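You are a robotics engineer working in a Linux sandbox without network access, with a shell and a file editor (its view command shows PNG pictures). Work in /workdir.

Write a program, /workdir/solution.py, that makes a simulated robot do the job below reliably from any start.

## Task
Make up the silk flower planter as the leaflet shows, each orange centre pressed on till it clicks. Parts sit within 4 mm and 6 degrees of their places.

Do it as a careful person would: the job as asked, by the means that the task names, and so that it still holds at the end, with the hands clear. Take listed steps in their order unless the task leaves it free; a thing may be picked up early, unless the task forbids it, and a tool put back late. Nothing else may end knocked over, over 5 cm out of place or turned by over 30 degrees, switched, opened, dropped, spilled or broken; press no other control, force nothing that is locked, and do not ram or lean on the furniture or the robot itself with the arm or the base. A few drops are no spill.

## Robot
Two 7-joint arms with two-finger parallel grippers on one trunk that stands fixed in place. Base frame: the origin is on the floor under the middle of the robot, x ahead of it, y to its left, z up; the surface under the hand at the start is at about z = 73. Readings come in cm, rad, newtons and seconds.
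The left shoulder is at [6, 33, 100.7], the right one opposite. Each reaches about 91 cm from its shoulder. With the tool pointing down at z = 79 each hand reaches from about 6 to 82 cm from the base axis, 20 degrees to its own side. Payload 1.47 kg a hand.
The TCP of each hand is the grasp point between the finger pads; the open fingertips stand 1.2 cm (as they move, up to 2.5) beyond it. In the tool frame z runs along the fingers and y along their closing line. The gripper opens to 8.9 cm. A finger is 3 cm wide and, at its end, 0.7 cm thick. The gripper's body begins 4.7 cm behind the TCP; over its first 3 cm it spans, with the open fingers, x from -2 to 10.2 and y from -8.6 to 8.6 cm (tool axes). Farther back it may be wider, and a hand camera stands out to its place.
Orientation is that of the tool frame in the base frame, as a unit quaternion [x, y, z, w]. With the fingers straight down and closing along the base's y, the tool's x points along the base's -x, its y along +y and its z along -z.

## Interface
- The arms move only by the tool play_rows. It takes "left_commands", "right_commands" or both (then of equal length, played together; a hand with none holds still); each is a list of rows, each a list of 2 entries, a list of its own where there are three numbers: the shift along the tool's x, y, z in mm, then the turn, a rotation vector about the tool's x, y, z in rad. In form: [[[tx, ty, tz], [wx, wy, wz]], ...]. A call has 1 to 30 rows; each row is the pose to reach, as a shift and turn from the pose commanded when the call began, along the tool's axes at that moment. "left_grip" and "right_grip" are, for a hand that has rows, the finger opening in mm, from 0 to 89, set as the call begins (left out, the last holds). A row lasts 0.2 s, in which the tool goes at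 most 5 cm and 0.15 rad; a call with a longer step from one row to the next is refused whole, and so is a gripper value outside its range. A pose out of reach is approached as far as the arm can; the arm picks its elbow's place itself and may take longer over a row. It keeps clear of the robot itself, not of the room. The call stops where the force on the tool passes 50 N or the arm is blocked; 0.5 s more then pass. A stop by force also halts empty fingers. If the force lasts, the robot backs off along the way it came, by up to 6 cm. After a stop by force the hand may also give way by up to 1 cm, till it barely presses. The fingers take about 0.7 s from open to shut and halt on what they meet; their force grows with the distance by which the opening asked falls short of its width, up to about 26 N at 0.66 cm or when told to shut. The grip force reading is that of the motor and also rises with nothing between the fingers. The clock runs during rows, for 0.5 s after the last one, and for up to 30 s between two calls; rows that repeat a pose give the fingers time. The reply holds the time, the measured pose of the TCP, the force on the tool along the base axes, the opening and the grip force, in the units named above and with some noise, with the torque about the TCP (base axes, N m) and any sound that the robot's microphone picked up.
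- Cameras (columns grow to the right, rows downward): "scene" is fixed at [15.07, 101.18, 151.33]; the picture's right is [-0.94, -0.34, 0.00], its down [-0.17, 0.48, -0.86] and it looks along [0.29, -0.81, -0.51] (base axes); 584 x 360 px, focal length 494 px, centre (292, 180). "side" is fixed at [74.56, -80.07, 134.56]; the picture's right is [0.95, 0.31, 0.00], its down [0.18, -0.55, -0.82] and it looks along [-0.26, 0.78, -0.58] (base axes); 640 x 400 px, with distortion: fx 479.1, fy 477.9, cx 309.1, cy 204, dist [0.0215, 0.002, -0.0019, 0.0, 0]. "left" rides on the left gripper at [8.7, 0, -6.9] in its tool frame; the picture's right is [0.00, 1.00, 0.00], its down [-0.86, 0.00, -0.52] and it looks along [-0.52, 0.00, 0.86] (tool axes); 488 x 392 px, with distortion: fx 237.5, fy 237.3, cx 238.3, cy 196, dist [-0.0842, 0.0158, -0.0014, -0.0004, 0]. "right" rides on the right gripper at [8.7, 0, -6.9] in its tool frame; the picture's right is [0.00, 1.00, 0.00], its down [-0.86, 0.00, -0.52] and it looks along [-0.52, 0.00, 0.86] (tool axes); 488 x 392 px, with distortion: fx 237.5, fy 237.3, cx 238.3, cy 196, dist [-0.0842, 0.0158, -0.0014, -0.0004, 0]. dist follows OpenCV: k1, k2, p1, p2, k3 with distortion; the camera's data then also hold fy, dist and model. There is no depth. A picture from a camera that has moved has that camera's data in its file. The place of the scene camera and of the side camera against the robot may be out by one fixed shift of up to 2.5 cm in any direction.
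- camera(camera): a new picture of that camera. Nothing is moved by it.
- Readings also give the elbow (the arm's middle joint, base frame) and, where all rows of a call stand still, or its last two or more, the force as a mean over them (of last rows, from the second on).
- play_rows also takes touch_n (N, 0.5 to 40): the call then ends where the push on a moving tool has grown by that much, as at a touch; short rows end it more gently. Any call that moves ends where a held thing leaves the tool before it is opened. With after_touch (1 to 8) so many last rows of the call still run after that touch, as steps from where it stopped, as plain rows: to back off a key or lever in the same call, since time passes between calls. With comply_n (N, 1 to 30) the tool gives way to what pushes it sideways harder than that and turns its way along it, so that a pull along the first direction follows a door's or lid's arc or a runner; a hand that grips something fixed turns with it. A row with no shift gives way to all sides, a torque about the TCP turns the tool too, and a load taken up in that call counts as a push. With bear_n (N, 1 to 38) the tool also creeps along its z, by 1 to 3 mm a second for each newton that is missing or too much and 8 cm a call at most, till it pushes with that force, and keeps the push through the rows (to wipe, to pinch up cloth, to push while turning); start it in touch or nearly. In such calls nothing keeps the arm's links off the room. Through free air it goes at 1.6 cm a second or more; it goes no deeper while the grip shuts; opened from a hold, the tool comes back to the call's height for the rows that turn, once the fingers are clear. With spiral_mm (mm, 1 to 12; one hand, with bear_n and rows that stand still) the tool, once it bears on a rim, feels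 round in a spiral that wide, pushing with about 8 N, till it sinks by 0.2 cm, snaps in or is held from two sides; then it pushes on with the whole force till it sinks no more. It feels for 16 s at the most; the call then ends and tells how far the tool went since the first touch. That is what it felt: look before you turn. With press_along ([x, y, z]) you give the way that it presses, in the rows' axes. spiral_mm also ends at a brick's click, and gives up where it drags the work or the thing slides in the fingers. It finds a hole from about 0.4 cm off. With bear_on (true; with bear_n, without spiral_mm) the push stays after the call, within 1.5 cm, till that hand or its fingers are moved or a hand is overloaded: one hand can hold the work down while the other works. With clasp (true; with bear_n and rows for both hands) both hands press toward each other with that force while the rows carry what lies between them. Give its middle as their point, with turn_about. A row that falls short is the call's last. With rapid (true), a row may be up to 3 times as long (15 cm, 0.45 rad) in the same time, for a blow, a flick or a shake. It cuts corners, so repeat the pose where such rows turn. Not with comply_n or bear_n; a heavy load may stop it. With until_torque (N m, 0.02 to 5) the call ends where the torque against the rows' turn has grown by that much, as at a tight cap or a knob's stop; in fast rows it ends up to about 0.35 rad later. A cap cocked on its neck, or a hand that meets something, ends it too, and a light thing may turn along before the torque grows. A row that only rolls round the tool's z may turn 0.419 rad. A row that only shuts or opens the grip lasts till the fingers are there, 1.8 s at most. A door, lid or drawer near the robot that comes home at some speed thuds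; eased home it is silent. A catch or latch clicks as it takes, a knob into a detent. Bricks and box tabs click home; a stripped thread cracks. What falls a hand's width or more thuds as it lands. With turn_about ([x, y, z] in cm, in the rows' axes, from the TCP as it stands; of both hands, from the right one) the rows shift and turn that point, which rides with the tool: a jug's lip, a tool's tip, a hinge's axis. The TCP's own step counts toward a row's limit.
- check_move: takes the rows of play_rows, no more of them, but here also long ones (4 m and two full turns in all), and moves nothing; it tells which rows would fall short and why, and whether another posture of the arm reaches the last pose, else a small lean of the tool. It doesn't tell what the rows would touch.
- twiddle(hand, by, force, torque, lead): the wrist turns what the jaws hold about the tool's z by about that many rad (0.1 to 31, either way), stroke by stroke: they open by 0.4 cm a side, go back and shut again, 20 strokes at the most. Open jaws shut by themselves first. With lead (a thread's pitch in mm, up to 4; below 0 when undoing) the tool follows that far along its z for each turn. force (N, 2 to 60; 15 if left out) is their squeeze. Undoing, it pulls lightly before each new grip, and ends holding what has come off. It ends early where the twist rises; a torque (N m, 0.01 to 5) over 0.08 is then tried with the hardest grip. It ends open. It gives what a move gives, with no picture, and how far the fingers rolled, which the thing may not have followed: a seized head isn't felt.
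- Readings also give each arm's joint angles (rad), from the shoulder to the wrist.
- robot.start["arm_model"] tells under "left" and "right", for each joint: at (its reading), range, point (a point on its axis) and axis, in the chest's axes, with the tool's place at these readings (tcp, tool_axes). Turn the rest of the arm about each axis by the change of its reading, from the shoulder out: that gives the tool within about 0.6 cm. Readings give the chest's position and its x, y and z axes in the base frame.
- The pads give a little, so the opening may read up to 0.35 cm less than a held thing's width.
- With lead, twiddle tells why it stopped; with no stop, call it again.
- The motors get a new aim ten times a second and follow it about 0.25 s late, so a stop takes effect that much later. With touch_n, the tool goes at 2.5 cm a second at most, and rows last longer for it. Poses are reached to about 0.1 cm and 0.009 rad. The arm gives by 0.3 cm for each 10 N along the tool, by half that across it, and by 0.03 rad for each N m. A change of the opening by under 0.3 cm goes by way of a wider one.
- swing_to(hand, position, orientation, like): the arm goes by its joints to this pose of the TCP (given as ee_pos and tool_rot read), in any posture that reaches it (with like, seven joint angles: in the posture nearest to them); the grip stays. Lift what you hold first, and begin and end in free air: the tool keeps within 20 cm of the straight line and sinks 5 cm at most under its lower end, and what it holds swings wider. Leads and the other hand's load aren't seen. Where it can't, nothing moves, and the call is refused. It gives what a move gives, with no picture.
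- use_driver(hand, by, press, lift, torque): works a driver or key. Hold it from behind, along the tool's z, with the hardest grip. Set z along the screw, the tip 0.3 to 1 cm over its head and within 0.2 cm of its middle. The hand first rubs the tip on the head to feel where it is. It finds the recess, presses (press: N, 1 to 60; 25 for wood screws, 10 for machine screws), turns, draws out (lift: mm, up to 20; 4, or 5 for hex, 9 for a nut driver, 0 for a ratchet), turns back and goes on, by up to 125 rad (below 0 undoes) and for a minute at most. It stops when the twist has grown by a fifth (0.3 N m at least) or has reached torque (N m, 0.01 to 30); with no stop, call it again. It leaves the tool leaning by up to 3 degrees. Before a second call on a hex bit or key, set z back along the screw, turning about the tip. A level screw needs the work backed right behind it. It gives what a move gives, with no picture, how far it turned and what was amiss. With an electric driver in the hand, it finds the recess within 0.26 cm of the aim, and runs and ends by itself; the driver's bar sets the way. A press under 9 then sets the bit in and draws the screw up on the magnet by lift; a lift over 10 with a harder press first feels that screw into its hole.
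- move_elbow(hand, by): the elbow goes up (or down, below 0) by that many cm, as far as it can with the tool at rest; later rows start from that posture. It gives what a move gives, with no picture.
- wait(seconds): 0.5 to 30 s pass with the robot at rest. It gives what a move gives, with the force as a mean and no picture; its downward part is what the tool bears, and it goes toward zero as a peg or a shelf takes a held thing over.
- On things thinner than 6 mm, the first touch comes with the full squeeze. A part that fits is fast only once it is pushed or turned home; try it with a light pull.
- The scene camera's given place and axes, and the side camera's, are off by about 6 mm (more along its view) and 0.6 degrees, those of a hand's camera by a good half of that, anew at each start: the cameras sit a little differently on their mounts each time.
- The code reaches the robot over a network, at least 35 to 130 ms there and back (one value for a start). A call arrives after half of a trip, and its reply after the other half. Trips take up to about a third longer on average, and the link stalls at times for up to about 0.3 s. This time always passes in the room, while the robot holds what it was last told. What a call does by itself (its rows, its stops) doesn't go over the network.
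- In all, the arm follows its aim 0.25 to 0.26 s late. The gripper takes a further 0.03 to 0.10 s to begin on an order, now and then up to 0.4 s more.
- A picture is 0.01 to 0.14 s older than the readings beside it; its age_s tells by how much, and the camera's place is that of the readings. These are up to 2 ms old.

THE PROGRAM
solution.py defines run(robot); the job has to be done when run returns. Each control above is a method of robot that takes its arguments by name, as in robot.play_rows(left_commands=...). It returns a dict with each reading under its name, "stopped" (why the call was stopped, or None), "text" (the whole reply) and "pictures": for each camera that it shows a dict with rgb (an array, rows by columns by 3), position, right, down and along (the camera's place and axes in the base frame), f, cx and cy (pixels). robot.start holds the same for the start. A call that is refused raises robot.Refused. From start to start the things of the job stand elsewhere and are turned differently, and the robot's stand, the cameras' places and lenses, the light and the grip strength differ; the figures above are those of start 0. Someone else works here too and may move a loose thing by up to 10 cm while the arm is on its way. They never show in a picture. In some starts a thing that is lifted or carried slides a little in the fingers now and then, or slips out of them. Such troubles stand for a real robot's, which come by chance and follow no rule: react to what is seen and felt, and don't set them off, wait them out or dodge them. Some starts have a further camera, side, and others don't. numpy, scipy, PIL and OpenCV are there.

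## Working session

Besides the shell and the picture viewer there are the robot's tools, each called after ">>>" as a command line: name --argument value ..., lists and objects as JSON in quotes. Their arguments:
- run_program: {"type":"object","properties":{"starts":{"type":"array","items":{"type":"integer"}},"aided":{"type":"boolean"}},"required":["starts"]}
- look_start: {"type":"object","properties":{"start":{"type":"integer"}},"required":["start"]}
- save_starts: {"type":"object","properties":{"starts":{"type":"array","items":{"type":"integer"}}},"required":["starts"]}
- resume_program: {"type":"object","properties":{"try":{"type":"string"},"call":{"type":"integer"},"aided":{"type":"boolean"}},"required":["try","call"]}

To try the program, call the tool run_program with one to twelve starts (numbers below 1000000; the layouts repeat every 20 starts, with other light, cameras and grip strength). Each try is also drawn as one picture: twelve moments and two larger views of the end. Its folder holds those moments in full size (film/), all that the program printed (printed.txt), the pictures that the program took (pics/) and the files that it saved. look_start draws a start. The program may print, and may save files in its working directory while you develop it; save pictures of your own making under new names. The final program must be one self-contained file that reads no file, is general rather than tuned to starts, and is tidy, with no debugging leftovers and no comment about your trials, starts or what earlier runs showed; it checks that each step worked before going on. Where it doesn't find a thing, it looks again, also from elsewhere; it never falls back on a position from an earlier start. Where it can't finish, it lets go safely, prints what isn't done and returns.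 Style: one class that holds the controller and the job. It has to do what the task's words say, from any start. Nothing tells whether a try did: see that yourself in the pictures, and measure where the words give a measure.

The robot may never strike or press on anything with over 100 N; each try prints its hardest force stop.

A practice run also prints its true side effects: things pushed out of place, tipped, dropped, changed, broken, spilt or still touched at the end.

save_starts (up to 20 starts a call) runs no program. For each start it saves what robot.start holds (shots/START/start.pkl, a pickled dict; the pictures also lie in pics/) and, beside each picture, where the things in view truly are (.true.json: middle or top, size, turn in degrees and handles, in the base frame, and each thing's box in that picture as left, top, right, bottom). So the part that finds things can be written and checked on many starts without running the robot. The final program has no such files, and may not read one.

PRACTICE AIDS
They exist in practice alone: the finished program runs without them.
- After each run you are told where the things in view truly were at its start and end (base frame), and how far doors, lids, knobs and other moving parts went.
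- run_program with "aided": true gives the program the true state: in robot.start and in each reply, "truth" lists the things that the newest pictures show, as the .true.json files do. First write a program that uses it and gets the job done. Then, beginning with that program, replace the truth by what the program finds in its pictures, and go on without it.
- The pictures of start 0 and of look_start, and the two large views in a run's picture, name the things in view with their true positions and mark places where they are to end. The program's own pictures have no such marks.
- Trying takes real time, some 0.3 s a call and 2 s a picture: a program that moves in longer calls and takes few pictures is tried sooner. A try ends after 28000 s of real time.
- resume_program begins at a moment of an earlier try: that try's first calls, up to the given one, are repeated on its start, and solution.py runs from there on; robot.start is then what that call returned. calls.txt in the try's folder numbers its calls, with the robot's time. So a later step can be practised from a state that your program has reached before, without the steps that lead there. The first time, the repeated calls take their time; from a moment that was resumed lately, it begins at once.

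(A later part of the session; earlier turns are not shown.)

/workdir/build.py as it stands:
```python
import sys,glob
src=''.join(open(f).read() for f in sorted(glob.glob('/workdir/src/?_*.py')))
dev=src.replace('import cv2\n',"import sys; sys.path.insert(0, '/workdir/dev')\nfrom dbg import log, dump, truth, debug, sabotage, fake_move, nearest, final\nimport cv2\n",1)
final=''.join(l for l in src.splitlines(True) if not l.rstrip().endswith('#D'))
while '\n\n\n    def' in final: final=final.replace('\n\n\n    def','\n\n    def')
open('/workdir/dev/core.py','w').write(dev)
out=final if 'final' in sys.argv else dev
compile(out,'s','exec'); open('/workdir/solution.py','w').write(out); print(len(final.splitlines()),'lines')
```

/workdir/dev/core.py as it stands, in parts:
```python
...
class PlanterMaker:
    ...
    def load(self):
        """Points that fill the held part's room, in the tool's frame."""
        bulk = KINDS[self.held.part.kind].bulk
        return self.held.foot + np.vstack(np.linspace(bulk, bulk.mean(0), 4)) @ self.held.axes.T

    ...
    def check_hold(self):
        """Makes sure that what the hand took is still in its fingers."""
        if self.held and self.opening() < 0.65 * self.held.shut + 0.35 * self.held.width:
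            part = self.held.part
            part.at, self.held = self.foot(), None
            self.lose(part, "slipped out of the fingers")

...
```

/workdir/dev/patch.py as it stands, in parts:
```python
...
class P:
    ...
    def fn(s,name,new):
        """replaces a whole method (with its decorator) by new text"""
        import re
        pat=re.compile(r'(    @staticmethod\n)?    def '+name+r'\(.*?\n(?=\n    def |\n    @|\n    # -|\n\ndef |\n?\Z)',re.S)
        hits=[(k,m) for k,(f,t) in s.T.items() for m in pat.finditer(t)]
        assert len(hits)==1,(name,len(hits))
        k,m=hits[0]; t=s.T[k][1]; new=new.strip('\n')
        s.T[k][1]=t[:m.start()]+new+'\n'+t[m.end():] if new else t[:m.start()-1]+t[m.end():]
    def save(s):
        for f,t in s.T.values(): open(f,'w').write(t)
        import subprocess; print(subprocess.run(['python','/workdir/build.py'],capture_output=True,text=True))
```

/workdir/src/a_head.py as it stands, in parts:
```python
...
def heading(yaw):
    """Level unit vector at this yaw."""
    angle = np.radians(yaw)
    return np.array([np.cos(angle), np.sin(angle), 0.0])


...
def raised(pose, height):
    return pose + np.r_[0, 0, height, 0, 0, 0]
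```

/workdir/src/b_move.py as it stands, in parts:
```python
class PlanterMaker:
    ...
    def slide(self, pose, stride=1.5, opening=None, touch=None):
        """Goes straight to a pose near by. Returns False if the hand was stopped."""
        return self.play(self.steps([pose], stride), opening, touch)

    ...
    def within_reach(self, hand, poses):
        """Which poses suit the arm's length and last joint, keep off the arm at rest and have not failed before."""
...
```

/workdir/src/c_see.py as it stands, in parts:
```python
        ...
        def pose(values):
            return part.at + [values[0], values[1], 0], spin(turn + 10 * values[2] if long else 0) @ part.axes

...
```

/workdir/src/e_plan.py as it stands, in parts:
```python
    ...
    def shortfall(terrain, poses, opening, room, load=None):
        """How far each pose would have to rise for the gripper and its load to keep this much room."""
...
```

```bash
cd /workdir && cat src/g_hand.py
```

```text
    # ---------------------------------------------------------------- handling

    def foot(self):
        """Where the held part's foot is."""
        at, axes = self.tool(self.hand)
        return at + axes @ self.held.foot

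    def load(self):
        """Points that fill the held part's room, in the tool's frame."""
        bulk = KINDS[self.held.part.kind].bulk
        return self.held.foot + np.vstack(np.linspace(bulk, bulk.mean(0), 4)) @ self.held.axes.T

    def lose(self, part, reason):
        part.lost, part.hole = True, None
        raise RuntimeError(f"the {part.colour} {part.kind} {reason}")

    def check_hold(self):
        """Makes sure that what the hand took is still in its fingers."""
        if self.held and self.opening() < 0.65 * self.held.shut + 0.35 * self.held.width:
            part = self.held.part
            part.at, self.held = self.foot(), None
            self.lose(part, "slipped out of the fingers")

    def shifted(self):
        """Whether the fingers' opening tells that the held part has turned in them."""
        self.check_hold()
        return abs(self.opening() - self.held.width) > (0.45 if self.held.part.kind in HUBS else 0.13)

    def inspect(self, part, grip, yaw):
        """Looks at a standing part from near by and notes just where it is. Each search for it lowers the match needed."""
        form = KINDS[part.kind]
        tall = part.kind == "stem"
        views = self.look(part.at + form.level * UP, yaw + 45 * SIDE[self.hand] * tall, 24, 17 + 4 * tall,
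                          self.terrain(), max(grip.opening, 5.0), grip.pitch)
        if views:
            seen = self.measure(part, views)
            log('  inspect', part.kind, (seen.at - part.at).round(2), round(wrapped(bearing(seen.axes[:, 0]) - bearing(part.axes[:, 0])), 1), round(seen.overlap, 2))  #D
            if seen.overlap < (0.4 if tall else 0.6) * 0.8 ** part.doubts or np.linalg.norm(seen.at - part.at) > 1.5:
                part.doubts += 1
                self.lose(part, "is not where it was")
            part.at, part.axes = seen.at, seen.axes

    def pick(self, part, grip):
        """Takes a part up."""
        self.use(grip.hand)
        terrain = self.surroundings(part)
        if self.standing(part):
            self.inspect(part, grip, self.grasp(part, grip, terrain)[1][3])
        cost, pose = self.grasp(part, grip, terrain)
        if not np.isfinite(cost):
            raise RuntimeError(f"there is no room for the fingers at the {part.kind}")
        log('  grasp', pose.round(1), round(cost, 1))  #D
        top = np.vstack(self.pieces(part, whole=True))[:, 2].max()
        above = raised(pose, max(top + 1.0 - pose[2] + fingertip(grip.width), 1.5))
        self.travel(above, grip.opening, [pose])
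        self.settle(above)
        view = self.photograph()
        log('  last look', round(self.share(part, view, part.colour), 2), round(self.share(part, view, "table"), 2))  #D
        if self.share(part, view, "table") > 0.5 + self.share(part, view, part.colour):
            self.lose(part, "is not where it was")
        if not any(other.hole for other in self.parts) and self.planter_amiss(view):
            log('  DOUBT AT PICK')  #D
            if self.follow_planter():
                raise RuntimeError("the planter has been moved")
            self.travel(above, grip.opening, [pose])
            self.settle(above)
        there = self.slide(pose, 0.35, touch=4)
        if not there and self.tool(self.hand)[0][2] < pose[2] + 0.1:
            there, pose = True, raised(pose, 0.1)
        if there:
            self.settle(pose)
            there = self.set_fingers(grip.shut)
        empty = self.opening() < grip.shut + 0.15
        taper = 0.35 * (part.kind in HUBS and not self.standing(part))
        if not there or empty or not -0.42 - taper < self.opening() - grip.width < 0.42:
            log('  BAD GRASP', there, self.opening())  #D
            if not (there and empty and self.standing(part)):
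                self.shunned[self.hand].append(pose)
            self.set_fingers(grip.opening)
            self.slide(above)
            self.lose(part, "could not be gripped")
        at, axes = self.tool(self.hand)
        foot = (part.at - at) @ axes
        foot[1] = foot[1] if grip.wing else GRIP_SHIFT
        axes = tool_axes(pose[3:]).T @ part.axes
        form = KINDS[part.kind]
        low = min(([x, 0, fingertip(grip.width)] - foot) @ axes[:, 2] for x in (-1.5, 1.5))
        self.held = Record(part=part, hand=self.hand, foot=foot, axes=axes, pitch=upright_pitch(axes[:, 2]),
                           turn=grip.turn, width=self.opening(), opening=grip.opening, shut=grip.shut,
                           sure=self.standing(part), drop=max(form.drop, PLANTER_TOP + 0.5 - form.seat - low))
        if not (grip.wing and self.draw_out()):
            self.lift(terrain)

    def lift(self, terrain):
        """Lifts the held part, after moving it out from under whatever would catch it on its way up."""
        held, start = self.held, raised(self.pose[self.hand], 0.3)
        ends = start + [np.r_[distance * heading(yaw), 0, 0, 0] for distance, yaw in product((0, 1.5, 3, 4.5), range(0, 360, 30))]
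        clear = self.shortfall(terrain, raised(ends, 2.7), held.width, 0, self.load()) <= 0
        clear &= (self.shortfall(terrain, ends, held.width, 0) <= 0) & self.within_reach(self.hand, raised(ends, 2.7))
        if clear.argmax() and not (held.sure and held.part.kind in PICKS):
            log('  SIDESTEP', (ends[clear.argmax()] - start)[:2].round(1))  #D
            self.slide(ends[clear.argmax()], 0.3, touch=3)
        self.slide(raised(self.pose[self.hand], 3.0), 0.8)
        self.check_hold()

    def draw_out(self):
        """Draws a leaf pair by its wing along the table to where its hub is easy to grip. Returns whether there is a way."""
        part, start = self.held.part, raised(self.pose[self.hand], 0.2)
        now, later = self.terrain(), self.terrain(extra=self.flowers())
        grips = [grip for grip in self.grips(part.kind) if not grip.wing]
        options = []
        for distance, yaw in product((4, 6, 8, 11, 14), range(0, 360, 15)):
            shift = distance * heading(yaw)
            way = np.linspace(start, start + np.r_[shift, 0, 0, 0], 2 * distance + 1)[2:]
            there = Record(**{**vars(part), "at": part.at + shift})
            if (self.bare[cells(there.at)] and self.within_reach(self.hand, raised(way, 2.0)).all()
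                    and self.shortfall(now, way, self.held.width + 0.8, 0, self.load()).max() <= 0):
                options.append((min(self.grasp(there, grip, later)[0] for grip in grips) + distance / 10, way[-1]))
        cost, end = min(options, key=lambda option: option[0], default=(np.inf, None))
        log('  DRAW', len(options), round(cost, 1), None if end is None else (end - start)[:2].round(1))  #D
        if cost > 4:
            return False
        self.play(self.steps([start, end], 0.45), touch=3)
        self.check_hold()
        self.let_go()
        part.moves += 1
        return True

    def let_go(self, hole=None, wider=0.8):
        """Opens the fingers and lifts them clear of the part."""
        held = self.held
        part, form = held.part, KINDS[held.part.kind]
        at, axes = self.tool(self.hand)
        top = max((at + self.load() @ axes.T)[:, 2].max(), self.entry(part.kind) if hole else 0)
        part.at = np.r_[self.foot()[:2], self.table + (form.seat if hole else 0)]
        part.axes, part.hole, part.hemmed, part.doubts = spin(self.pose[self.hand][3] + held.turn), hole, 0, 0
        self.held = None
        self.set_fingers(min(held.width + wider, FULL_OPENING))
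        self.slide(raised(self.pose[self.hand], max(top + 1.2 + fingertip(held.width) - at[2], 2.0)), 1.0)

    def release_pitch(self):
        """The pitch at which to put the held part down: upright if the hand can lean so far.

        Else a flat part is tipped far enough to fall on to its foot, and a tall one is laid on its side.
        """
        pitch = self.held.pitch
        utmost = np.clip(pitch, *RELEASE_PITCHES)
        if utmost == pitch or self.held.part.kind in HUBS:
            return utmost
        return np.clip(pitch - 90 * np.sign(pitch), min(FALLEN_PITCHES), max(FALLEN_PITCHES))

    def resting_pose(self, pitch, rise):
        """A pose that has the held part over a roomy spot near the planter, best where both hands can take it again."""
        held = self.held
        part, load = held.part, self.load()
        body = load @ tool_axes([0, pitch, 0]).T
        base = np.r_[(body.max(0) + body.min(0))[:2] / 2, body[:, 2].min()]
        hold = Record(pitch=pitch, foot=base @ tool_axes([0, pitch, 0]))
        level = [np.zeros(MAP_SHAPE)] * 2
        rise += max(self.shortfall(level, self.poses_for(hold, np.zeros(3))[:1], held.opening, 0)[0], 0) + 0.1
        terrain = self.terrain(extra=self.flowers())
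        room = ndimage.distance_transform_edt(self.bare & (terrain[0] <= self.table + 0.01)) * MAP_CELL
        spots = np.array([(x, y, self.table) for x in np.arange(27, 64, 1.5) for y in np.arange(-39, 40, 1.5)])
        spots = spots[room[cells(spots)] > min(np.linalg.norm((body - base)[:, :2], axis=1).max(), 4.3) + 0.5]
        spots = spots[np.linalg.norm(spots - part.at, axis=1) > 4]
        worth = np.minimum(room[cells(spots)], 7.0 if pitch == held.pitch else 10.0)
        worth -= 0.1 * np.linalg.norm(spots[:, :2] - [self.planter.at[0] - 16, 0], axis=1)
        lying = pitch != held.pitch and part.kind not in HUBS
        grips = [grip for grip in self.grips(part.kind) if not grip.pitch and (lying or not grip.turn)]
        options = []
        for index in np.argsort(-worth)[:400:2]:
            poses = self.poses_for(hold, spots[index] + rise * UP)
            cost, pose = self.best_pose(self.hand, poses, terrain, (held.width, held.opening), 3.5, load=load)
            if np.isfinite(cost) and len(options) < 60:
                axes = tool_axes(pose[3:])
                there = Record(kind=part.kind, hole=None, hemmed=0, at=pose[:3] + axes @ held.foot if lying else spots[index],
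                               axes=axes @ held.axes if lying else spin(pose[3] + held.turn))
                again = [min(self.grasp(there, grip, terrain)[0], 20 if lying else 6) for grip in grips]
                options.append((cost - worth[index] + (min(again) if lying else sum(again)), pose))
        return min(options, key=lambda option: option[0])[1] if options else None

    def set_down(self):
        """Puts the held part on the table, as upright as the hand can turn it."""
        held = self.held
        pitch = self.release_pitch()
        for rise in (0, 1.5, 3.0):
            pose = self.resting_pose(pitch, rise)
            if pose is not None:
                break
        else:
            raise RuntimeError(f"there is no room to set the {held.part.kind} down")
        log('  set down', pose.round(1), 'part pitch', round(held.pitch), 'rise', round(rise, 1))  #D
        self.travel(raised(pose, 1.2), then=[pose])
        self.slide(raised(pose, -0.4), 0.1, touch=2.5)
        self.check_hold()
        self.let_go(wider=0.8 if pitch == held.pitch else 2.5)
        held.part.moves += 1
        held.part.lost = not held.sure or rise > 0

    def feel_in(self, pose, target):
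        """Lowers the held part to the pose, or so far in that it will sink home by itself. Returns whether it did.

        Each touch short of that tells where the opening is not, and on a hole's chamfer, how far off it is.
        """
        kind = self.held.part.kind
        form = KINDS[kind]
        rest = self.table + form.seat + self.held.drop
        grid = np.stack(np.meshgrid(*[np.arange(-0.7, 0.71, 0.025)] * 2, indexing="ij"), -1)
        prior = np.exp(-np.linalg.norm(grid @ spin(pose[3])[:2, :2] / [0.15, 0.1], axis=-1))
        catch = 0.08 if kind in PICKS else 0.14
        level, shoulder, misses = self.entry(kind), self.table + STEM_SHOULDER, []
        threaded = shoulder - 0.6 if kind == "leaf" else level - (1.3 if kind in PICKS else 0.6)
        self.heard = ""
        for _ in range(18 if kind in (*PICKS, "leaf") else 10):
            belief = prior.copy()
            if misses:
                off = np.array([np.linalg.norm(grid - miss[:2], axis=-1) for miss in misses])
                belief *= np.prod(1 - 0.9 * np.exp(-(off / catch) ** 4), axis=0)
                if kind in PICKS:
                    rims = np.array(misses)[:, 2, None, None] + np.maximum(0.35 - off, 0)
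                    belief *= np.prod(0.05 + np.exp(-0.5 * ((rims - rims.mean(0)) / 0.06) ** 2), axis=0)
            shift = grid[np.unravel_index(ndimage.gaussian_filter(belief, 0.7 * catch / 0.025).argmax(), belief.shape)]
            trial = pose + np.r_[shift, 0, 0, 0, 0]
            self.settle(raised(trial, level - rest + 0.45))
            if kind == "leaf" and level == self.entry(kind) and self.slide(raised(trial, shoulder - rest + 0.45), 0.15, touch=2.5):
                level, catch, misses = shoulder, 0.1, []
                self.settle(raised(trial, level - rest + 0.45))
            if not self.reading["stopped"]:
                self.slide(raised(trial, -0.3 * (not self.held.drop)), 0.12, touch=5 if kind in PICKS else 2.5)
            foot = self.foot()
            log('  probe', shift.round(2), 'foot', (foot - target)[:2].round(2), 'over seat', round(foot[2] - rest, 2), 'over entry', round(foot[2] - self.entry(kind), 2), self.heard)  #D
            if kind == "centre" and foot[2] < level - 0.25 and self.press_home(trial):
                return True
            self.check_hold()
            if kind != "centre" and foot[2] < threaded:
                return True
            if foot[2] < level - 0.8:
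                catch, level, misses = 0.08, foot[2], []
            misses.append(np.r_[(foot - target)[:2], foot[2]])
            self.slide(raised(self.pose[self.hand], 0.5))
            if self.shifted():
                break
        self.slide(raised(trial, self.entry(kind) - rest + 1.5), 0.5)
        self.check_hold()
        return False

    def press_home(self, pose):
        """Presses the held centre down, harder each time and at last with a higher grip. Returns whether it clicked."""
        for force in (12, 17, 22, 22):
            if "snap" in self.heard:
                break
            self.slide(raised(pose, -0.9), 0.06, touch=force)
            log('  push', force, round(self.foot()[2] - self.table - KINDS["centre"].seat, 2), self.heard)  #D
            if "snap" not in self.heard:
                self.slide(raised(pose, 0.05))
                if force > 20 and self.foot()[2] < self.entry("centre"):
                    self.set_fingers(self.held.width + 0.6)
                    self.slide(raised(pose, 0.2))
                    self.set_fingers(self.held.shut)
        return "snap" in self.heard

    def planter_amiss(self, view):
        """Whether the view shows something foreign where the planter's moss should be, or moss beyond its ends."""
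        x, y = np.mgrid[-3:3.1:0.5, -16:16.1:0.5]
        points = self.planter.at + np.dstack([x, y, np.full_like(x, PLANTER_TOP)]) @ spin(self.planter.yaw).T
        in_sight = self.sample(view, view.open, points)
        table, moss, *colours = (self.sample(view, self.mask(view, colour), points) for colour in ("table", "moss", *COLOURS))
        foreign = in_sight - np.max([moss, *colours], axis=0) + 3 * table
        inside = abs(y) <= 11
        return foreign[inside].sum() > 0.2 * in_sight[inside].sum() or moss[abs(y) > 13].sum() > 30

    def follow_planter(self):
        """Looks anew where the planter and its flowers stand. Returns whether any of them has moved."""
        terrain = self.terrain(extra=[self.planter.at + revolved((16, 0), (16, 17))])
        top = self.planter.at + PLANTER_TOP * UP
        views = [view for yaw in (0, 50, 110) for view in self.look(top, yaw * SIDE[self.hand], 24, 36, terrain, None)]
        placed, moved = [part for part in self.parts if part.hole], False
        for at, across in [*self.mossy(views), *self.mossy(views, 1.0), *self.mossy(views, 2.0)][:1]:
            turn = wrapped(across - self.planter.yaw, 180)
            log('  moss', (at - self.planter.at).round(2), round(turn, 1))  #D
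            if 1.5 < np.linalg.norm(at - self.planter.at) + abs(turn) / 5 < 25:
                log('  PLANTER MOVED', (at - self.planter.at).round(1), round(turn, 1))  #D
                for part in placed:
                    part.at, part.axes = at + spin(turn) @ (part.at - self.planter.at), spin(turn) @ part.axes
                self.planter, moved = Record(at=at, yaw=self.planter.yaw + turn), True
        for flower in filter(None, map(self.built, FLOWERS)):
            seen = max((self.measure(part, views) for part in flower), key=lambda seen: seen.overlap)
            shift = (seen.at - flower[0].at) * [1, 1, 0]
            log('  STEM', seen.kind, shift.round(2), round(seen.overlap, 2), nearest(self, seen))  #D
            if seen.overlap > 0.5 and (moved or np.linalg.norm(shift) > 0.3):
                moved = True
                for part in flower:
                    part.at = part.at + shift
        return moved

    def slip(self, view):
        """How far the held part's foot shows from where it should be, as far as the view tells that."""
        kind, foot, axes = self.held.part.kind, self.foot(), self.tool(self.hand)[1]
        if kind in PICKS:
            across = np.linspace(-1.1, 1.1, 89)
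            points = foot + np.linspace(0.4, 1.4, 11)[:, None, None] * UP + across[:, None] * axes[:, 1]
            stick = self.sample(view, self.mask(view, "green"), points).mean(0)
            return 0.85 * axes[:, 1] * (across @ stick / stick.sum() if 0.28 < stick.mean() < 0.46 else 0)
        if kind not in HUBS:
            return np.zeros(3)
        guess = foot + HUBS[kind][0] * UP
        middle, unround = self.round_middle(view, guess, *HUBS[kind][1:], 0.3)
        if kind == "leaf":
            ahead = heading(self.pose[self.hand][3])
            return 0.8 * ahead * ((middle - guess) @ ahead) * (unround < 0.55)
        return (middle - guess) * (unround < 0.3)

    def install(self, holes, doubting=True):
        """Puts the held part in the one of these holes that it reaches best, or leaves it in the hand."""
        held = self.held
        kind, form = held.part.kind, KINDS[held.part.kind]
        settings = [(*self.setting(kind, held, hole, self.terrain(self.built(hole))), hole) for hole in holes]
        cost, pose, hole = min(settings, key=lambda setting: setting[0])
        if not np.isfinite(cost) or abs(held.pitch) > 70:
            return
        log('  setting', hole, pose.round(1), round(cost, 1))  #D
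        self.travel(raised(pose, self.hover(kind) - self.table - form.seat - held.drop), then=[pose])
        if self.shifted():
            raise RuntimeError(f"the {kind} has shifted in the fingers")
        view = self.photograph()
        dump('hover', part=held.part, job=self)  #D
        if doubting and self.planter_amiss(view):
            log('  DOUBT')  #D
            self.follow_planter()
            return self.install(holes, False)
        if kind in PICKS:
            target, unround = self.round_middle(view, self.hole(hole), 0.6, 1.15, 0.45)
            log('  ring', (target - self.hole(hole)).round(2), round(unround, 2))  #D
            target = self.hole(hole) if unround > 0.3 else target
        else:
            target = min(self.built(hole), key=lambda part: part.at[2]).at
        slip = self.slip(view)
        log('  slip', (slip @ spin(pose[3])).round(2), 'w', self.opening())  #D
        held.foot = held.foot + slip @ self.tool(self.hand)[1]
        pose[:3] += (target - self.hole(hole)) * [1, 1, 0] - slip
        if not self.feel_in(pose, target):
            if doubting and self.follow_planter():
                return self.install(holes, False)
            held.sure = False
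            raise RuntimeError(f"the {kind} would not go into its place")
        self.let_go(hole)
        held.part.at[:2], held.part.moves = target[:2], 0
        self.shunned = {hand: [] for hand in SIDE}
        truth(self, hole)  #D
        dump('after', part=held.part, job=self)  #D

    def straighten(self, part, error):
        """Turns a leaf pair or the bow into line with the planter by pushing on its wings with the open fingers."""
        away = wrapped(self.planter.yaw, 180)
        level, half_width = WING_EDGES[part.kind]
        opening, back = (5.2, 2.6) if abs(error) < 25 else (3.4, 4.2)
        edge = part.at + level * UP - (half_width + back) * heading(away)
        poses = []
        for pitch in (45, -45, 52, -52, 38, -38):
            angles = (away + 180 * (pitch < 0), pitch, 0)
            end = [np.sign(pitch) * 1.5 - 0.6 / np.sin(np.radians(pitch)), 0, fingertip(opening)]
            poses.append(np.r_[edge - tool_axes(angles) @ end, angles])
        terrain = self.terrain([part])
        ways = [(*self.best_pose(hand, poses, terrain, (opening,), 3.0, np.arange(6) // 2 + 0.5 * (hand != self.hand)), hand)
                for hand in SIDE]
        cost, start, hand = min(ways, key=lambda way: way[0])
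        part.moves += 1 if np.isfinite(cost) else 4
        log('  STRAIGHTEN', part.kind, part.hole, round(error, 1), hand, start, round(cost, 1))  #D
        if not np.isfinite(cost):
            return
        self.use(hand)
        forward, sideways = np.r_[heading(away), 0, 0, 0], np.r_[heading(away + 90), 0, 0, 0]
        self.travel(raised(start, 1.5), opening, [start])
        self.slide(start, 0.4, touch=2.5)
        if abs(error) < 55:
            self.settle(start + 0.3 * forward)
            self.slide(start + (back + 0.12) * forward, 0.12, touch=2.5)
        elif self.slide(start + (back - 1.4) * forward, 0.2, touch=2.5):
            self.slide(start + (back - 1.4) * forward - 4.5 * np.sign(error) * sideways, 0.2, touch=2.5)
        self.slide(self.pose[hand] - back * forward, 0.5)
        self.slide(raised(self.pose[hand], 2.0))
```

```bash
cd /workdir && cat src/h_job.py; cat tmp/t71.py; cat tmp/t72.py
```

```text
    # ---------------------------------------------------------------- the job

    def open_holes(self, kind):
        """The holes that still lack a part of this kind."""
        return [hole for hole in (["bow"] if kind == "bow" else FLOWERS) if all(part.kind != kind for part in self.built(hole))]

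    def fetch(self, kind):
        """Brings one part of a kind to its place, or does what has to come before that."""
        holes = self.open_holes(kind)
        plan = self.plan_rescue(kind, holes) or kind in ("bow", "stem", "leaf") and self.plan_clearing() or self.plan_next(kind, holes)
        log('PLAN', plan.part.kind, plan.holes, plan.part.at.round(1), plan.grip.hand, plan.grip.pitch, plan.grip.turn)  #D
        self.pick(plan.part, plan.grip)
        fake_move(self, plan)  #D
        if plan.holes:
            self.install(plan.holes)

    def review(self, kind):
        """Looks the planter over after a step and straightens one thing that has turned. Returns whether all was well."""
        views = self.look(self.planter.at + 8 * UP, wrapped(self.planter.yaw, 180), 20 if kind in ("bow", "stem", "leaf") else 38,
                          27, self.terrain())
        if views and self.planter_amiss(views[0]) and self.follow_planter():
            return False
        for part in self.parts * len(views):
            if part.hole and part.kind == kind != "centre" and part.moves < 2 and self.share(part, views[0], part.colour) < 0.3:
                part.moves += 1
                self.lose(part, "is not in its place")
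            if part.hole and part.kind in LENGTHS:
                seen = max((self.measure(part, views, 1.5, turn) for turn in (0, 45, 90, 135)), key=lambda seen: seen.overlap)
                error = wrapped(bearing(seen.axes[:, 0]) - self.planter.yaw - 90, 180)
                log('  review', part.kind, part.hole, round(error, 1), round(seen.overlap, 2), 'TRUE', nearest(self, part))  #D
                if seen.overlap > 0.5:
                    part.axes = seen.axes
                    if abs(error) > (3.3 if part.kind == "leaf" else 4) and part.moves < 4:
                        self.straighten(part, error)
                        return False
        return True

    def do_step(self, kind):
        """Puts all parts of a kind in their places, and goes on from each mishap till one keeps coming back."""
        mishaps = Counter()
        for _ in range(80):
            lost = [part for part in self.parts if part.lost]
            try:
                if self.clutter is None:
                    self.survey()
                    dump('survey', job=self)  #D
                elif self.held:
                    self.set_down()
                elif lost:
                    self.locate(lost[0])
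                elif self.open_holes(kind):
                    self.fetch(kind)
                elif self.review(kind):
                    return
            except (RuntimeError, self.robot.Refused) as mishap:
                log('MISHAP', mishap)  #D
                case = str(mishap), len(self.open_holes(kind))
                mishaps[case] += 3 if str(mishap).endswith("not found") else 1
                if mishaps[case] > 5:
                    raise RuntimeError(mishap) from None
        raise RuntimeError(f"the {kind} step did not come to an end")

    def leave(self):
        """Puts down what the hand may still hold and takes the hand clear."""
        if self.held:
            try:
                self.set_down()
            except RuntimeError:
                self.slide(raised(self.pose[self.hand], self.table - self.foot()[2]), 0.3, touch=3)
                self.let_go()
        self.park()

    def make_up(self):
        steps = list(KINDS)
        try:
            while steps:
                self.do_step(steps[0])
                steps.pop(0)
            print("The planter is made up.")
        except (RuntimeError, self.robot.Refused) as trouble:
            print(f"Stopped because {trouble}. Steps not done: {', '.join(steps)}.")
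        final(self)  #D
        try:
            self.leave()
        except (RuntimeError, self.robot.Refused) as trouble:
            print(f"The hand could not be parked: {trouble}.")


def run(robot):
    robot = debug(robot)  #D
    PlanterMaker(robot).make_up()
import sys; sys.path.insert(0,'/workdir/dev')
from off import *
import re
def state(name,kind,n):
    r=Run(name); idx=[i for i,d in enumerate(r.D) if d[0]=='examine' and d[4]['part'].kind==kind]
    i=idx[n]; j=r.job(i); kw=r.D[i][4]; npic=r.D[i][2]
    for p in j.parts: vars(p).setdefault('doubts',0)
    part=[p for p in j.parts if p.kind==kind and p.lost][0]
    views=[r.view(j,k) for k in range(npic-kw['n'],npic)]
    f=j.recognise(part,kw['blob'],views); part.at,part.axes,part.lost=f.at,f.axes,False
    return j,part
for name,kind,n in (('034_start2067','stem',0),('034_start2086','leaf',0),('034_start2143','leaf',0),('034_start2143','leaf',1),('034_start2009','leaf',1),('034_start2009','leaf',2),('034_start2228','large',0),('033_start2101','calyx',0)):
    j,part=state(name,kind,n); print(name,kind,part.at,part.axes[:,2])
    for h in (0,2):
        part.hemmed=h; t=time.time(); T=j.surroundings(part); c,g=j.easiest_grip(part,T); pose=j.grasp(part,g,T)[1]
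        print('  ',h,round(c,1),g.hand,g.turn,pose,round(time.time()-t,1),'s')
        if np.isfinite(c):
            j.hand=g.hand; ax=tool_axes(pose[3:]); j.pose[j.hand]=pose
            j.held=Record(part=part,foot=(part.at-pose[:3])@ax,axes=ax.T@part.axes,width=g.width,sure=False)
            j.slide=lambda *a,**k:None; j.check_hold=lambda:None; j.lift(T); j.held=None; break
exec(open('/workdir/tmp/t71.py').read().split("for name,kind")[0])
j,part=state('034_start2086','leaf',0); T=j.surroundings(part)
print(bearing(part.axes[:,0]))
for grip in j.grips('leaf'):
    if grip.pitch or grip.turn: continue
    poses,costs=j.fallen_grasps(part,grip); poses=j.wound(grip.hand,poses)
    able=j.within_reach(grip.hand,poses)&j.within_reach(grip.hand,raised(poses,3.5))
    sf=np.max([j.shortfall(T,poses,o,0) for o in (grip.width,grip.opening)],axis=0)
    print(grip.hand,len(poses),able.sum(),(sf<=0).sum())
    for k in np.argsort(sf+100*~able)[:3]:
        pts,f=gripper_points(grip.opening); w=poses[k,:3]+pts@tool_axes(poses[k,3:]).T; ix=cells(w)
        s=np.where(f,T[0][ix],T[1][ix]+0.3)-w[:,2]; m=s.argmax()
        print('  able',poses[k],round(sf[k],2),able[k],pts[m],w[m],(s>0).sum(),j.clutter[ix][m])
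print([(p.kind,p.at[:2].round(1).tolist()) for p in j.others() if np.linalg.norm(p.at-part.at)<12], j.rack[::2,:2])
j,part=state('034_start2228','large',0); T=j.surroundings(part); c,g=j.easiest_grip(part,T); pose=j.grasp(part,g,T)[1]
j.hand=g.hand; ax=tool_axes(pose[3:]); j.held=Record(part=part,foot=(part.at-pose[:3])@ax,axes=ax.T@part.axes,width=g.width,sure=False)
ends = raised(pose,0.3) + [np.r_[distance * heading(yaw), 0, 0, 0] for distance, yaw in product((0, 1.5, 3, 4.5), range(0, 360, 30))]
print(j.shortfall(T, raised(ends, 2.7), g.width, 0, j.load()).reshape(4,-1).round(1)); print(j.shortfall(T, ends, g.width, 0).reshape(4,-1).round(1))
```

```bash
cd /workdir && grep -n -A6 "def standing\|def others\|def hole(" src/*.py; cat dev/patch.py | head -40; grep -n -A45 "^def sabotage" dev/*.py | cut -d- -f3- | head -80
```

```text
src/c_see.py:192:    def standing(self, part):
src/c_see.py-193-        """Whether a part stands upright on the table or in the rack."""
src/c_see.py-194-        return part.axes[2, 2] > 0.9999 and part.at[2] < self.table + RACK_FLOOR + 0.1
src/c_see.py-195-
src/c_see.py-196-    def pieces(self, part, at=None, axes=None, whole=False):
src/c_see.py-197-        """The pieces of a part that can show, at its own place or at this one; the bow's stick only for the whole."""
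src/c_see.py-198-        at, axes = (part.at, part.axes) if at is None else (at, axes)
--
src/c_see.py:204:    def others(self, part=None):
src/c_see.py-205-        """The parts besides this one whose places are known."""
src/c_see.py-206-        return [other for other in self.parts
src/c_see.py-207-                if other is not part and not other.lost and not (self.held and other is self.held.part)]
src/c_see.py-208-
src/c_see.py-209-    def lookalikes(self, part):
src/c_see.py-210-        """The pieces of the other parts that can show in this one's colour."""
--
src/d_survey.py:3:    def hole(self, name, planter=None):
src/d_survey.py-4-        planter = planter or self.planter
src/d_survey.py-5-        return planter.at + spin(planter.yaw) @ np.r_[HOLES[name], PLANTER_TOP]
src/d_survey.py-6-
src/d_survey.py-7-    def mossy(self, views, gap=0.0):
src/d_survey.py-8-        """The place, and the yaw across it, of each patch of moss that has the planter's size."""
src/d_survey.py-9-        for points in sorted(self.patches(views, "moss", [PLANTER_TOP], max(0.5, len(views) / 6), gap), key=len, reverse=True):
import glob
class P:
    def __init__(s): s.T={f.split('/')[-1][0]:[f,open(f).read()] for f in glob.glob('/workdir/src/?_*.py')}
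    def sub(s,old,new):
        hits=[k for k,(f,t) in s.T.items() for _ in range(t.count(old))]
        assert len(hits)==1,(hits,old[:120])
        s.T[hits[0]][1]=s.T[hits[0]][1].replace(old,new)
    def fn(s,name,new):
        """replaces a whole method (with its decorator) by new text"""
        import re
        pat=re.compile(r'(    @staticmethod\n)?    def '+name+r'\(.*?\n(?=\n    def |\n    @|\n    # -|\n\ndef |\n?\Z)',re.S)
        hits=[(k,m) for k,(f,t) in s.T.items() for m in pat.finditer(t)]
        assert len(hits)==1,(name,len(hits))
        k,m=hits[0]; t=s.T[k][1]; new=new.strip('\n')
        s.T[k][1]=t[:m.start()]+new+'\n'+t[m.end():] if new else t[:m.start()-1]+t[m.end():]
    def save(s):
        for f,t in s.T.values(): open(f,'w').write(t)
        import subprocess; print(subprocess.run(['python','/workdir/build.py'],capture_output=True,text=True))
dev/dbg.py:30:def sabotage(job,poses):
    """practice only: lets go of the held part on the way, to exercise the recovery"""
    cfg=json.load(open('/workdir/dev/cfg.json'))
    if not R or not job.held or not job.held.sure or len(poses)<6: return poses
    if 'rng_' not in R.__dict__:
        R.__dict__['rng_']=np.random.default_rng(int(1000*abs(job.planter.at[0]))); R.__dict__['drops_']=[]
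    rng=R.__dict__['rng_']; done=R.__dict__['drops_']; kind=job.held.part.kind
    if done.count(kind)>=cfg.get('each',1) or rng.random()>cfg['p'].get(kind,0): return poses
    done.append(kind); k=int(rng.integers(max(len(poses)//4,1),len(poses))); k=min(int(rng.integers(5,9)),len(poses)-1) if cfg.get('early') else k; job.play(poses[:k])
    pose=poses[k-1].copy(); tilt=pose+np.r_[0,0,0,0,rng.choice([-1,1])*rng.uniform(*cfg['tilt']),rng.normal(0,6)]
    tilt[2]+=max(job.shortfall(job.terrain(),np.linspace(pose,tilt,6),job.held.opening,2,job.held.foot[None]).max()+1,0)
    f0=job.foot()
    if job.within_reach(job.hand,tilt[None])[0]: job.slide(pose*[1,1,0,1,1,1]+tilt*[0,0,1,0,0,0]); job.slide(tilt)
    log('SABOTAGE',kind,((job.foot()-job.planter.at)@__import__('core').spin(job.planter.yaw)).round(1),round(tilt[4]-pose[4]))
    job.set_fingers(min(job.held.width+1.5,8.9)); job.slide(job.pose[job.hand]+np.r_[0,0,3,0,0,0]); job.set_fingers(job.held.shut); job.check_hold()
    return job.steps([poses[-1]],3)
def final(job):
    T=(R and R.last_truth) or []
    P=[t for t in T if 'planter' in t['name']]
    if not P or job.planter is None: return
    Z={'stem':81.0,'leaf':80.8,'calyx':84.6,'large':86.1,'small':86.9}; out=[]; n=0
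    for h in ('pink','yellow','purple','bow'):
        at=job.hole(h)
        for t in T:
            if t is P[0] or np.linalg.norm(np.array(t['centre'][:2])-at[:2])>1.5: continue
            k=[k for k in Z if k in t['name']]; n+=1; bad=[]
            if k and abs(t['centre'][2]-Z[k[0]])>0.15: bad.append(f"z{t['centre'][2]}")
            if t['tilt']>3: bad.append(f"tilt{t['tilt']}")
            if not k or k[0]=='leaf': bad.append(f"yaw{(t['yaw']-P[0]['yaw']+90)%180-90:.0f}")
            if k and k[0] in('large','small') and h not in t['name']: bad.append('COLOUR')
            if bad: out.append(h[:3]+' '+(k[0] if k else t['name'])+' '+' '.join(bad))
    log('FINAL',n,'parts;',', '.join(out))

def fake_move(job,plan):
    """practice only: shifts the program's belief of the planter, as if the planter had been moved the other way"""
    if not R or not plan.holes: return
    cfg=json.load(open('/workdir/dev/cfg.json')); core=__import__('core')
    if not cfg.get('move') or 'moved_' in R.__dict__: return
    rng=np.random.default_rng(int(1000*abs(job.planter.at[0])))
    if plan.part.kind!=list(core.KINDS)[rng.integers(7)]: return
    R.__dict__['moved_']=1; d=rng.uniform(2,8)*core.heading(rng.uniform(0,360)); turn=rng.uniform(-5,5); at=job.planter.at+d
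    for p in job.parts:
        if p.hole: p.at,p.axes=at+core.spin(turn)@(p.at-job.planter.at),core.spin(turn)@p.axes
    job.planter=core.Record(at=at,yaw=job.planter.yaw+turn); log('FAKE',d.round(1),round(turn,1))
```

```bash
cd /workdir && cat > tmp/p1.py <<'EOF'
import sys; sys.path.insert(0,'/workdir/dev')
from patch import P
p=P()
p.fn('lift','''
    def lift(self, terrain):
        """Lifts the held part, after moving a fallen one out from under whatever would catch it on its way up."""
        held = self.held
        shifts = np.array([np.r_[distance * heading(yaw), 0, 0, 0] for distance, yaw in product((0, 1.5, 3, 4.5), range(0, 360, 30))])
        ends = raised(self.pose[self.hand], 0.3) + shifts
        caught = np.maximum(self.shortfall(terrain, raised(ends, 2.7), held.width, 0, self.load()), 0)
        able = (self.shortfall(terrain, ends, held.width, 0) <= 0) & self.within_reach(self.hand, raised(ends, 2.7))
        best = np.argmin(np.where(able, caught + 0.1 * np.linalg.norm(shifts, axis=1), np.inf))
        if shifts[best].any() and not held.sure:
            log('  SIDESTEP', shifts[best][:2].round(1), caught[[0, best]].round(1))  #D
            self.slide(ends[best], 0.3, touch=3)
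        self.slide(raised(self.pose[self.hand], 3.0), 0.8)
        self.check_hold()
''')
p.save()
EOF
python tmp/p1.py; python dev/lint.py; timeout 550 python tmp/t71.py 2>&1 | tail -40
```

```text
CompletedProcess(args=['python', '/workdir/build.py'], returncode=0, stdout='1662 lines\n', stderr='')
undefined self. set() unused methods set()
undefined names set() unused set()
long lines []
  WAYS [(87, 0.5, None, 0.73), (87, 0.5, None, 0.72), (87, 0.5, None, 0.63), (87, 0.5, None, 0.72), (90, 0.8, None, 0.78)]
034_start2067 stem [68.78 16.87 73.78] [-0.83 -0.56 -0.  ]
   0 25.8 left 0 [ 66.34  15.3   75.99  49.06 -15.     0.  ] 0.5 s
  WAYS [(180, 1.2, None, 0.74), (0, 0.0, None, 0.6), (72, 0.9, None, 0.5), (180, 1.2, None, 0.74), (180, 1.2, None, 0.74)]
034_start2086 leaf [46.26 26.94 74.2 ] [-0.  0. -1.]
   0 inf left 0 [ 47.14  27.83  75.8  221.41   0.     0.  ] 0.1 s
   2 inf left 0 [ 47.14  27.83  75.8  221.41   0.     0.  ] 0.1 s
  WAYS [(180, 1.2, None, 0.81), (0, 0.0, None, 0.67), (72, 0.9, None, 0.54), (180, 1.2, None, 0.81), (180, 1.2, None, 0.81)]
034_start2143 leaf [46.56  9.52 74.23] [-0.  0. -1.]
   0 18.0 left 0 [46.73  9.54 76.14 36.95 25.    0.  ] 0.1 s
  WAYS [(180, 1.2, None, 0.76), (0, 0.0, None, 0.6), (72, 0.9, None, 0.48), (180, 1.2, None, 0.76), (180, 1.2, None, 0.76)]
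034_start2143 leaf [38.37 12.98 74.23] [ 0.  0. -1.]
   0 22.8 right 0 [ 37.25  13.55  75.83 -31.01   0.     0.  ] 0.1 s
  WAYS [(72, 0.9, None, 0.67), (0, 0.0, None, 0.39), (180, 1.2, None, 0.38), (72, 0.9, None, 0.67), (68, 0.9, None, 0.68)]
034_start2009 leaf [68.27 24.7  73.92] [0.3  0.9  0.31]
   0 6.7 left 90 [68.84 26.13 74.79 71.63 -7.    0.  ] 0.5 s
  WAYS [(72, 0.9, None, 0.64), (72, 0.9, None, 0.42), (0, 0.0, None, 0.32), (72, 0.9, None, 0.64), (69, 0.9, None, 0.64)]
034_start2009 leaf [67.38 16.47 73.92] [-0.03  0.95  0.31]
   0 11.6 left 0 [67.35 17.24 75.93  1.97  0.    0.  ] 0.4 s
  WAYS [(70, 2.1, None, 0.65), (70, 2.1, None, 0.65), (70, 2.1, None, 0.65), (70, 2.1, None, 0.65), (59, 1.8, None, 0.72)]
034_start2228 large [ 66.58 -23.5   74.78] [-0.22 -0.83  0.52]
   0 6.8 right 0 [  65.69  -26.47   75.97 -104.94  -35.      0.  ] 0.9 s
  SIDESTEP [3. 0.] [2.7 0.1]
  WAYS [(0, 4.7, None, 0.74), (180, 5.5, None, 0.63), (70, 5.9, None, 0.62), (0, 4.7, None, 0.74), (22, 5.1, None, 0.78)]
033_start2101 calyx [64.99 -4.43 78.15] [-0.04  0.38  0.92]
   0 inf left 0 [65.18 -5.36 81.17 95.73  0.    0.  ] 1.3 s
   2 7.5 right 0 [ 63.94  -3.4   80.57 -39.27   0.     0.  ] 1.4 s
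```

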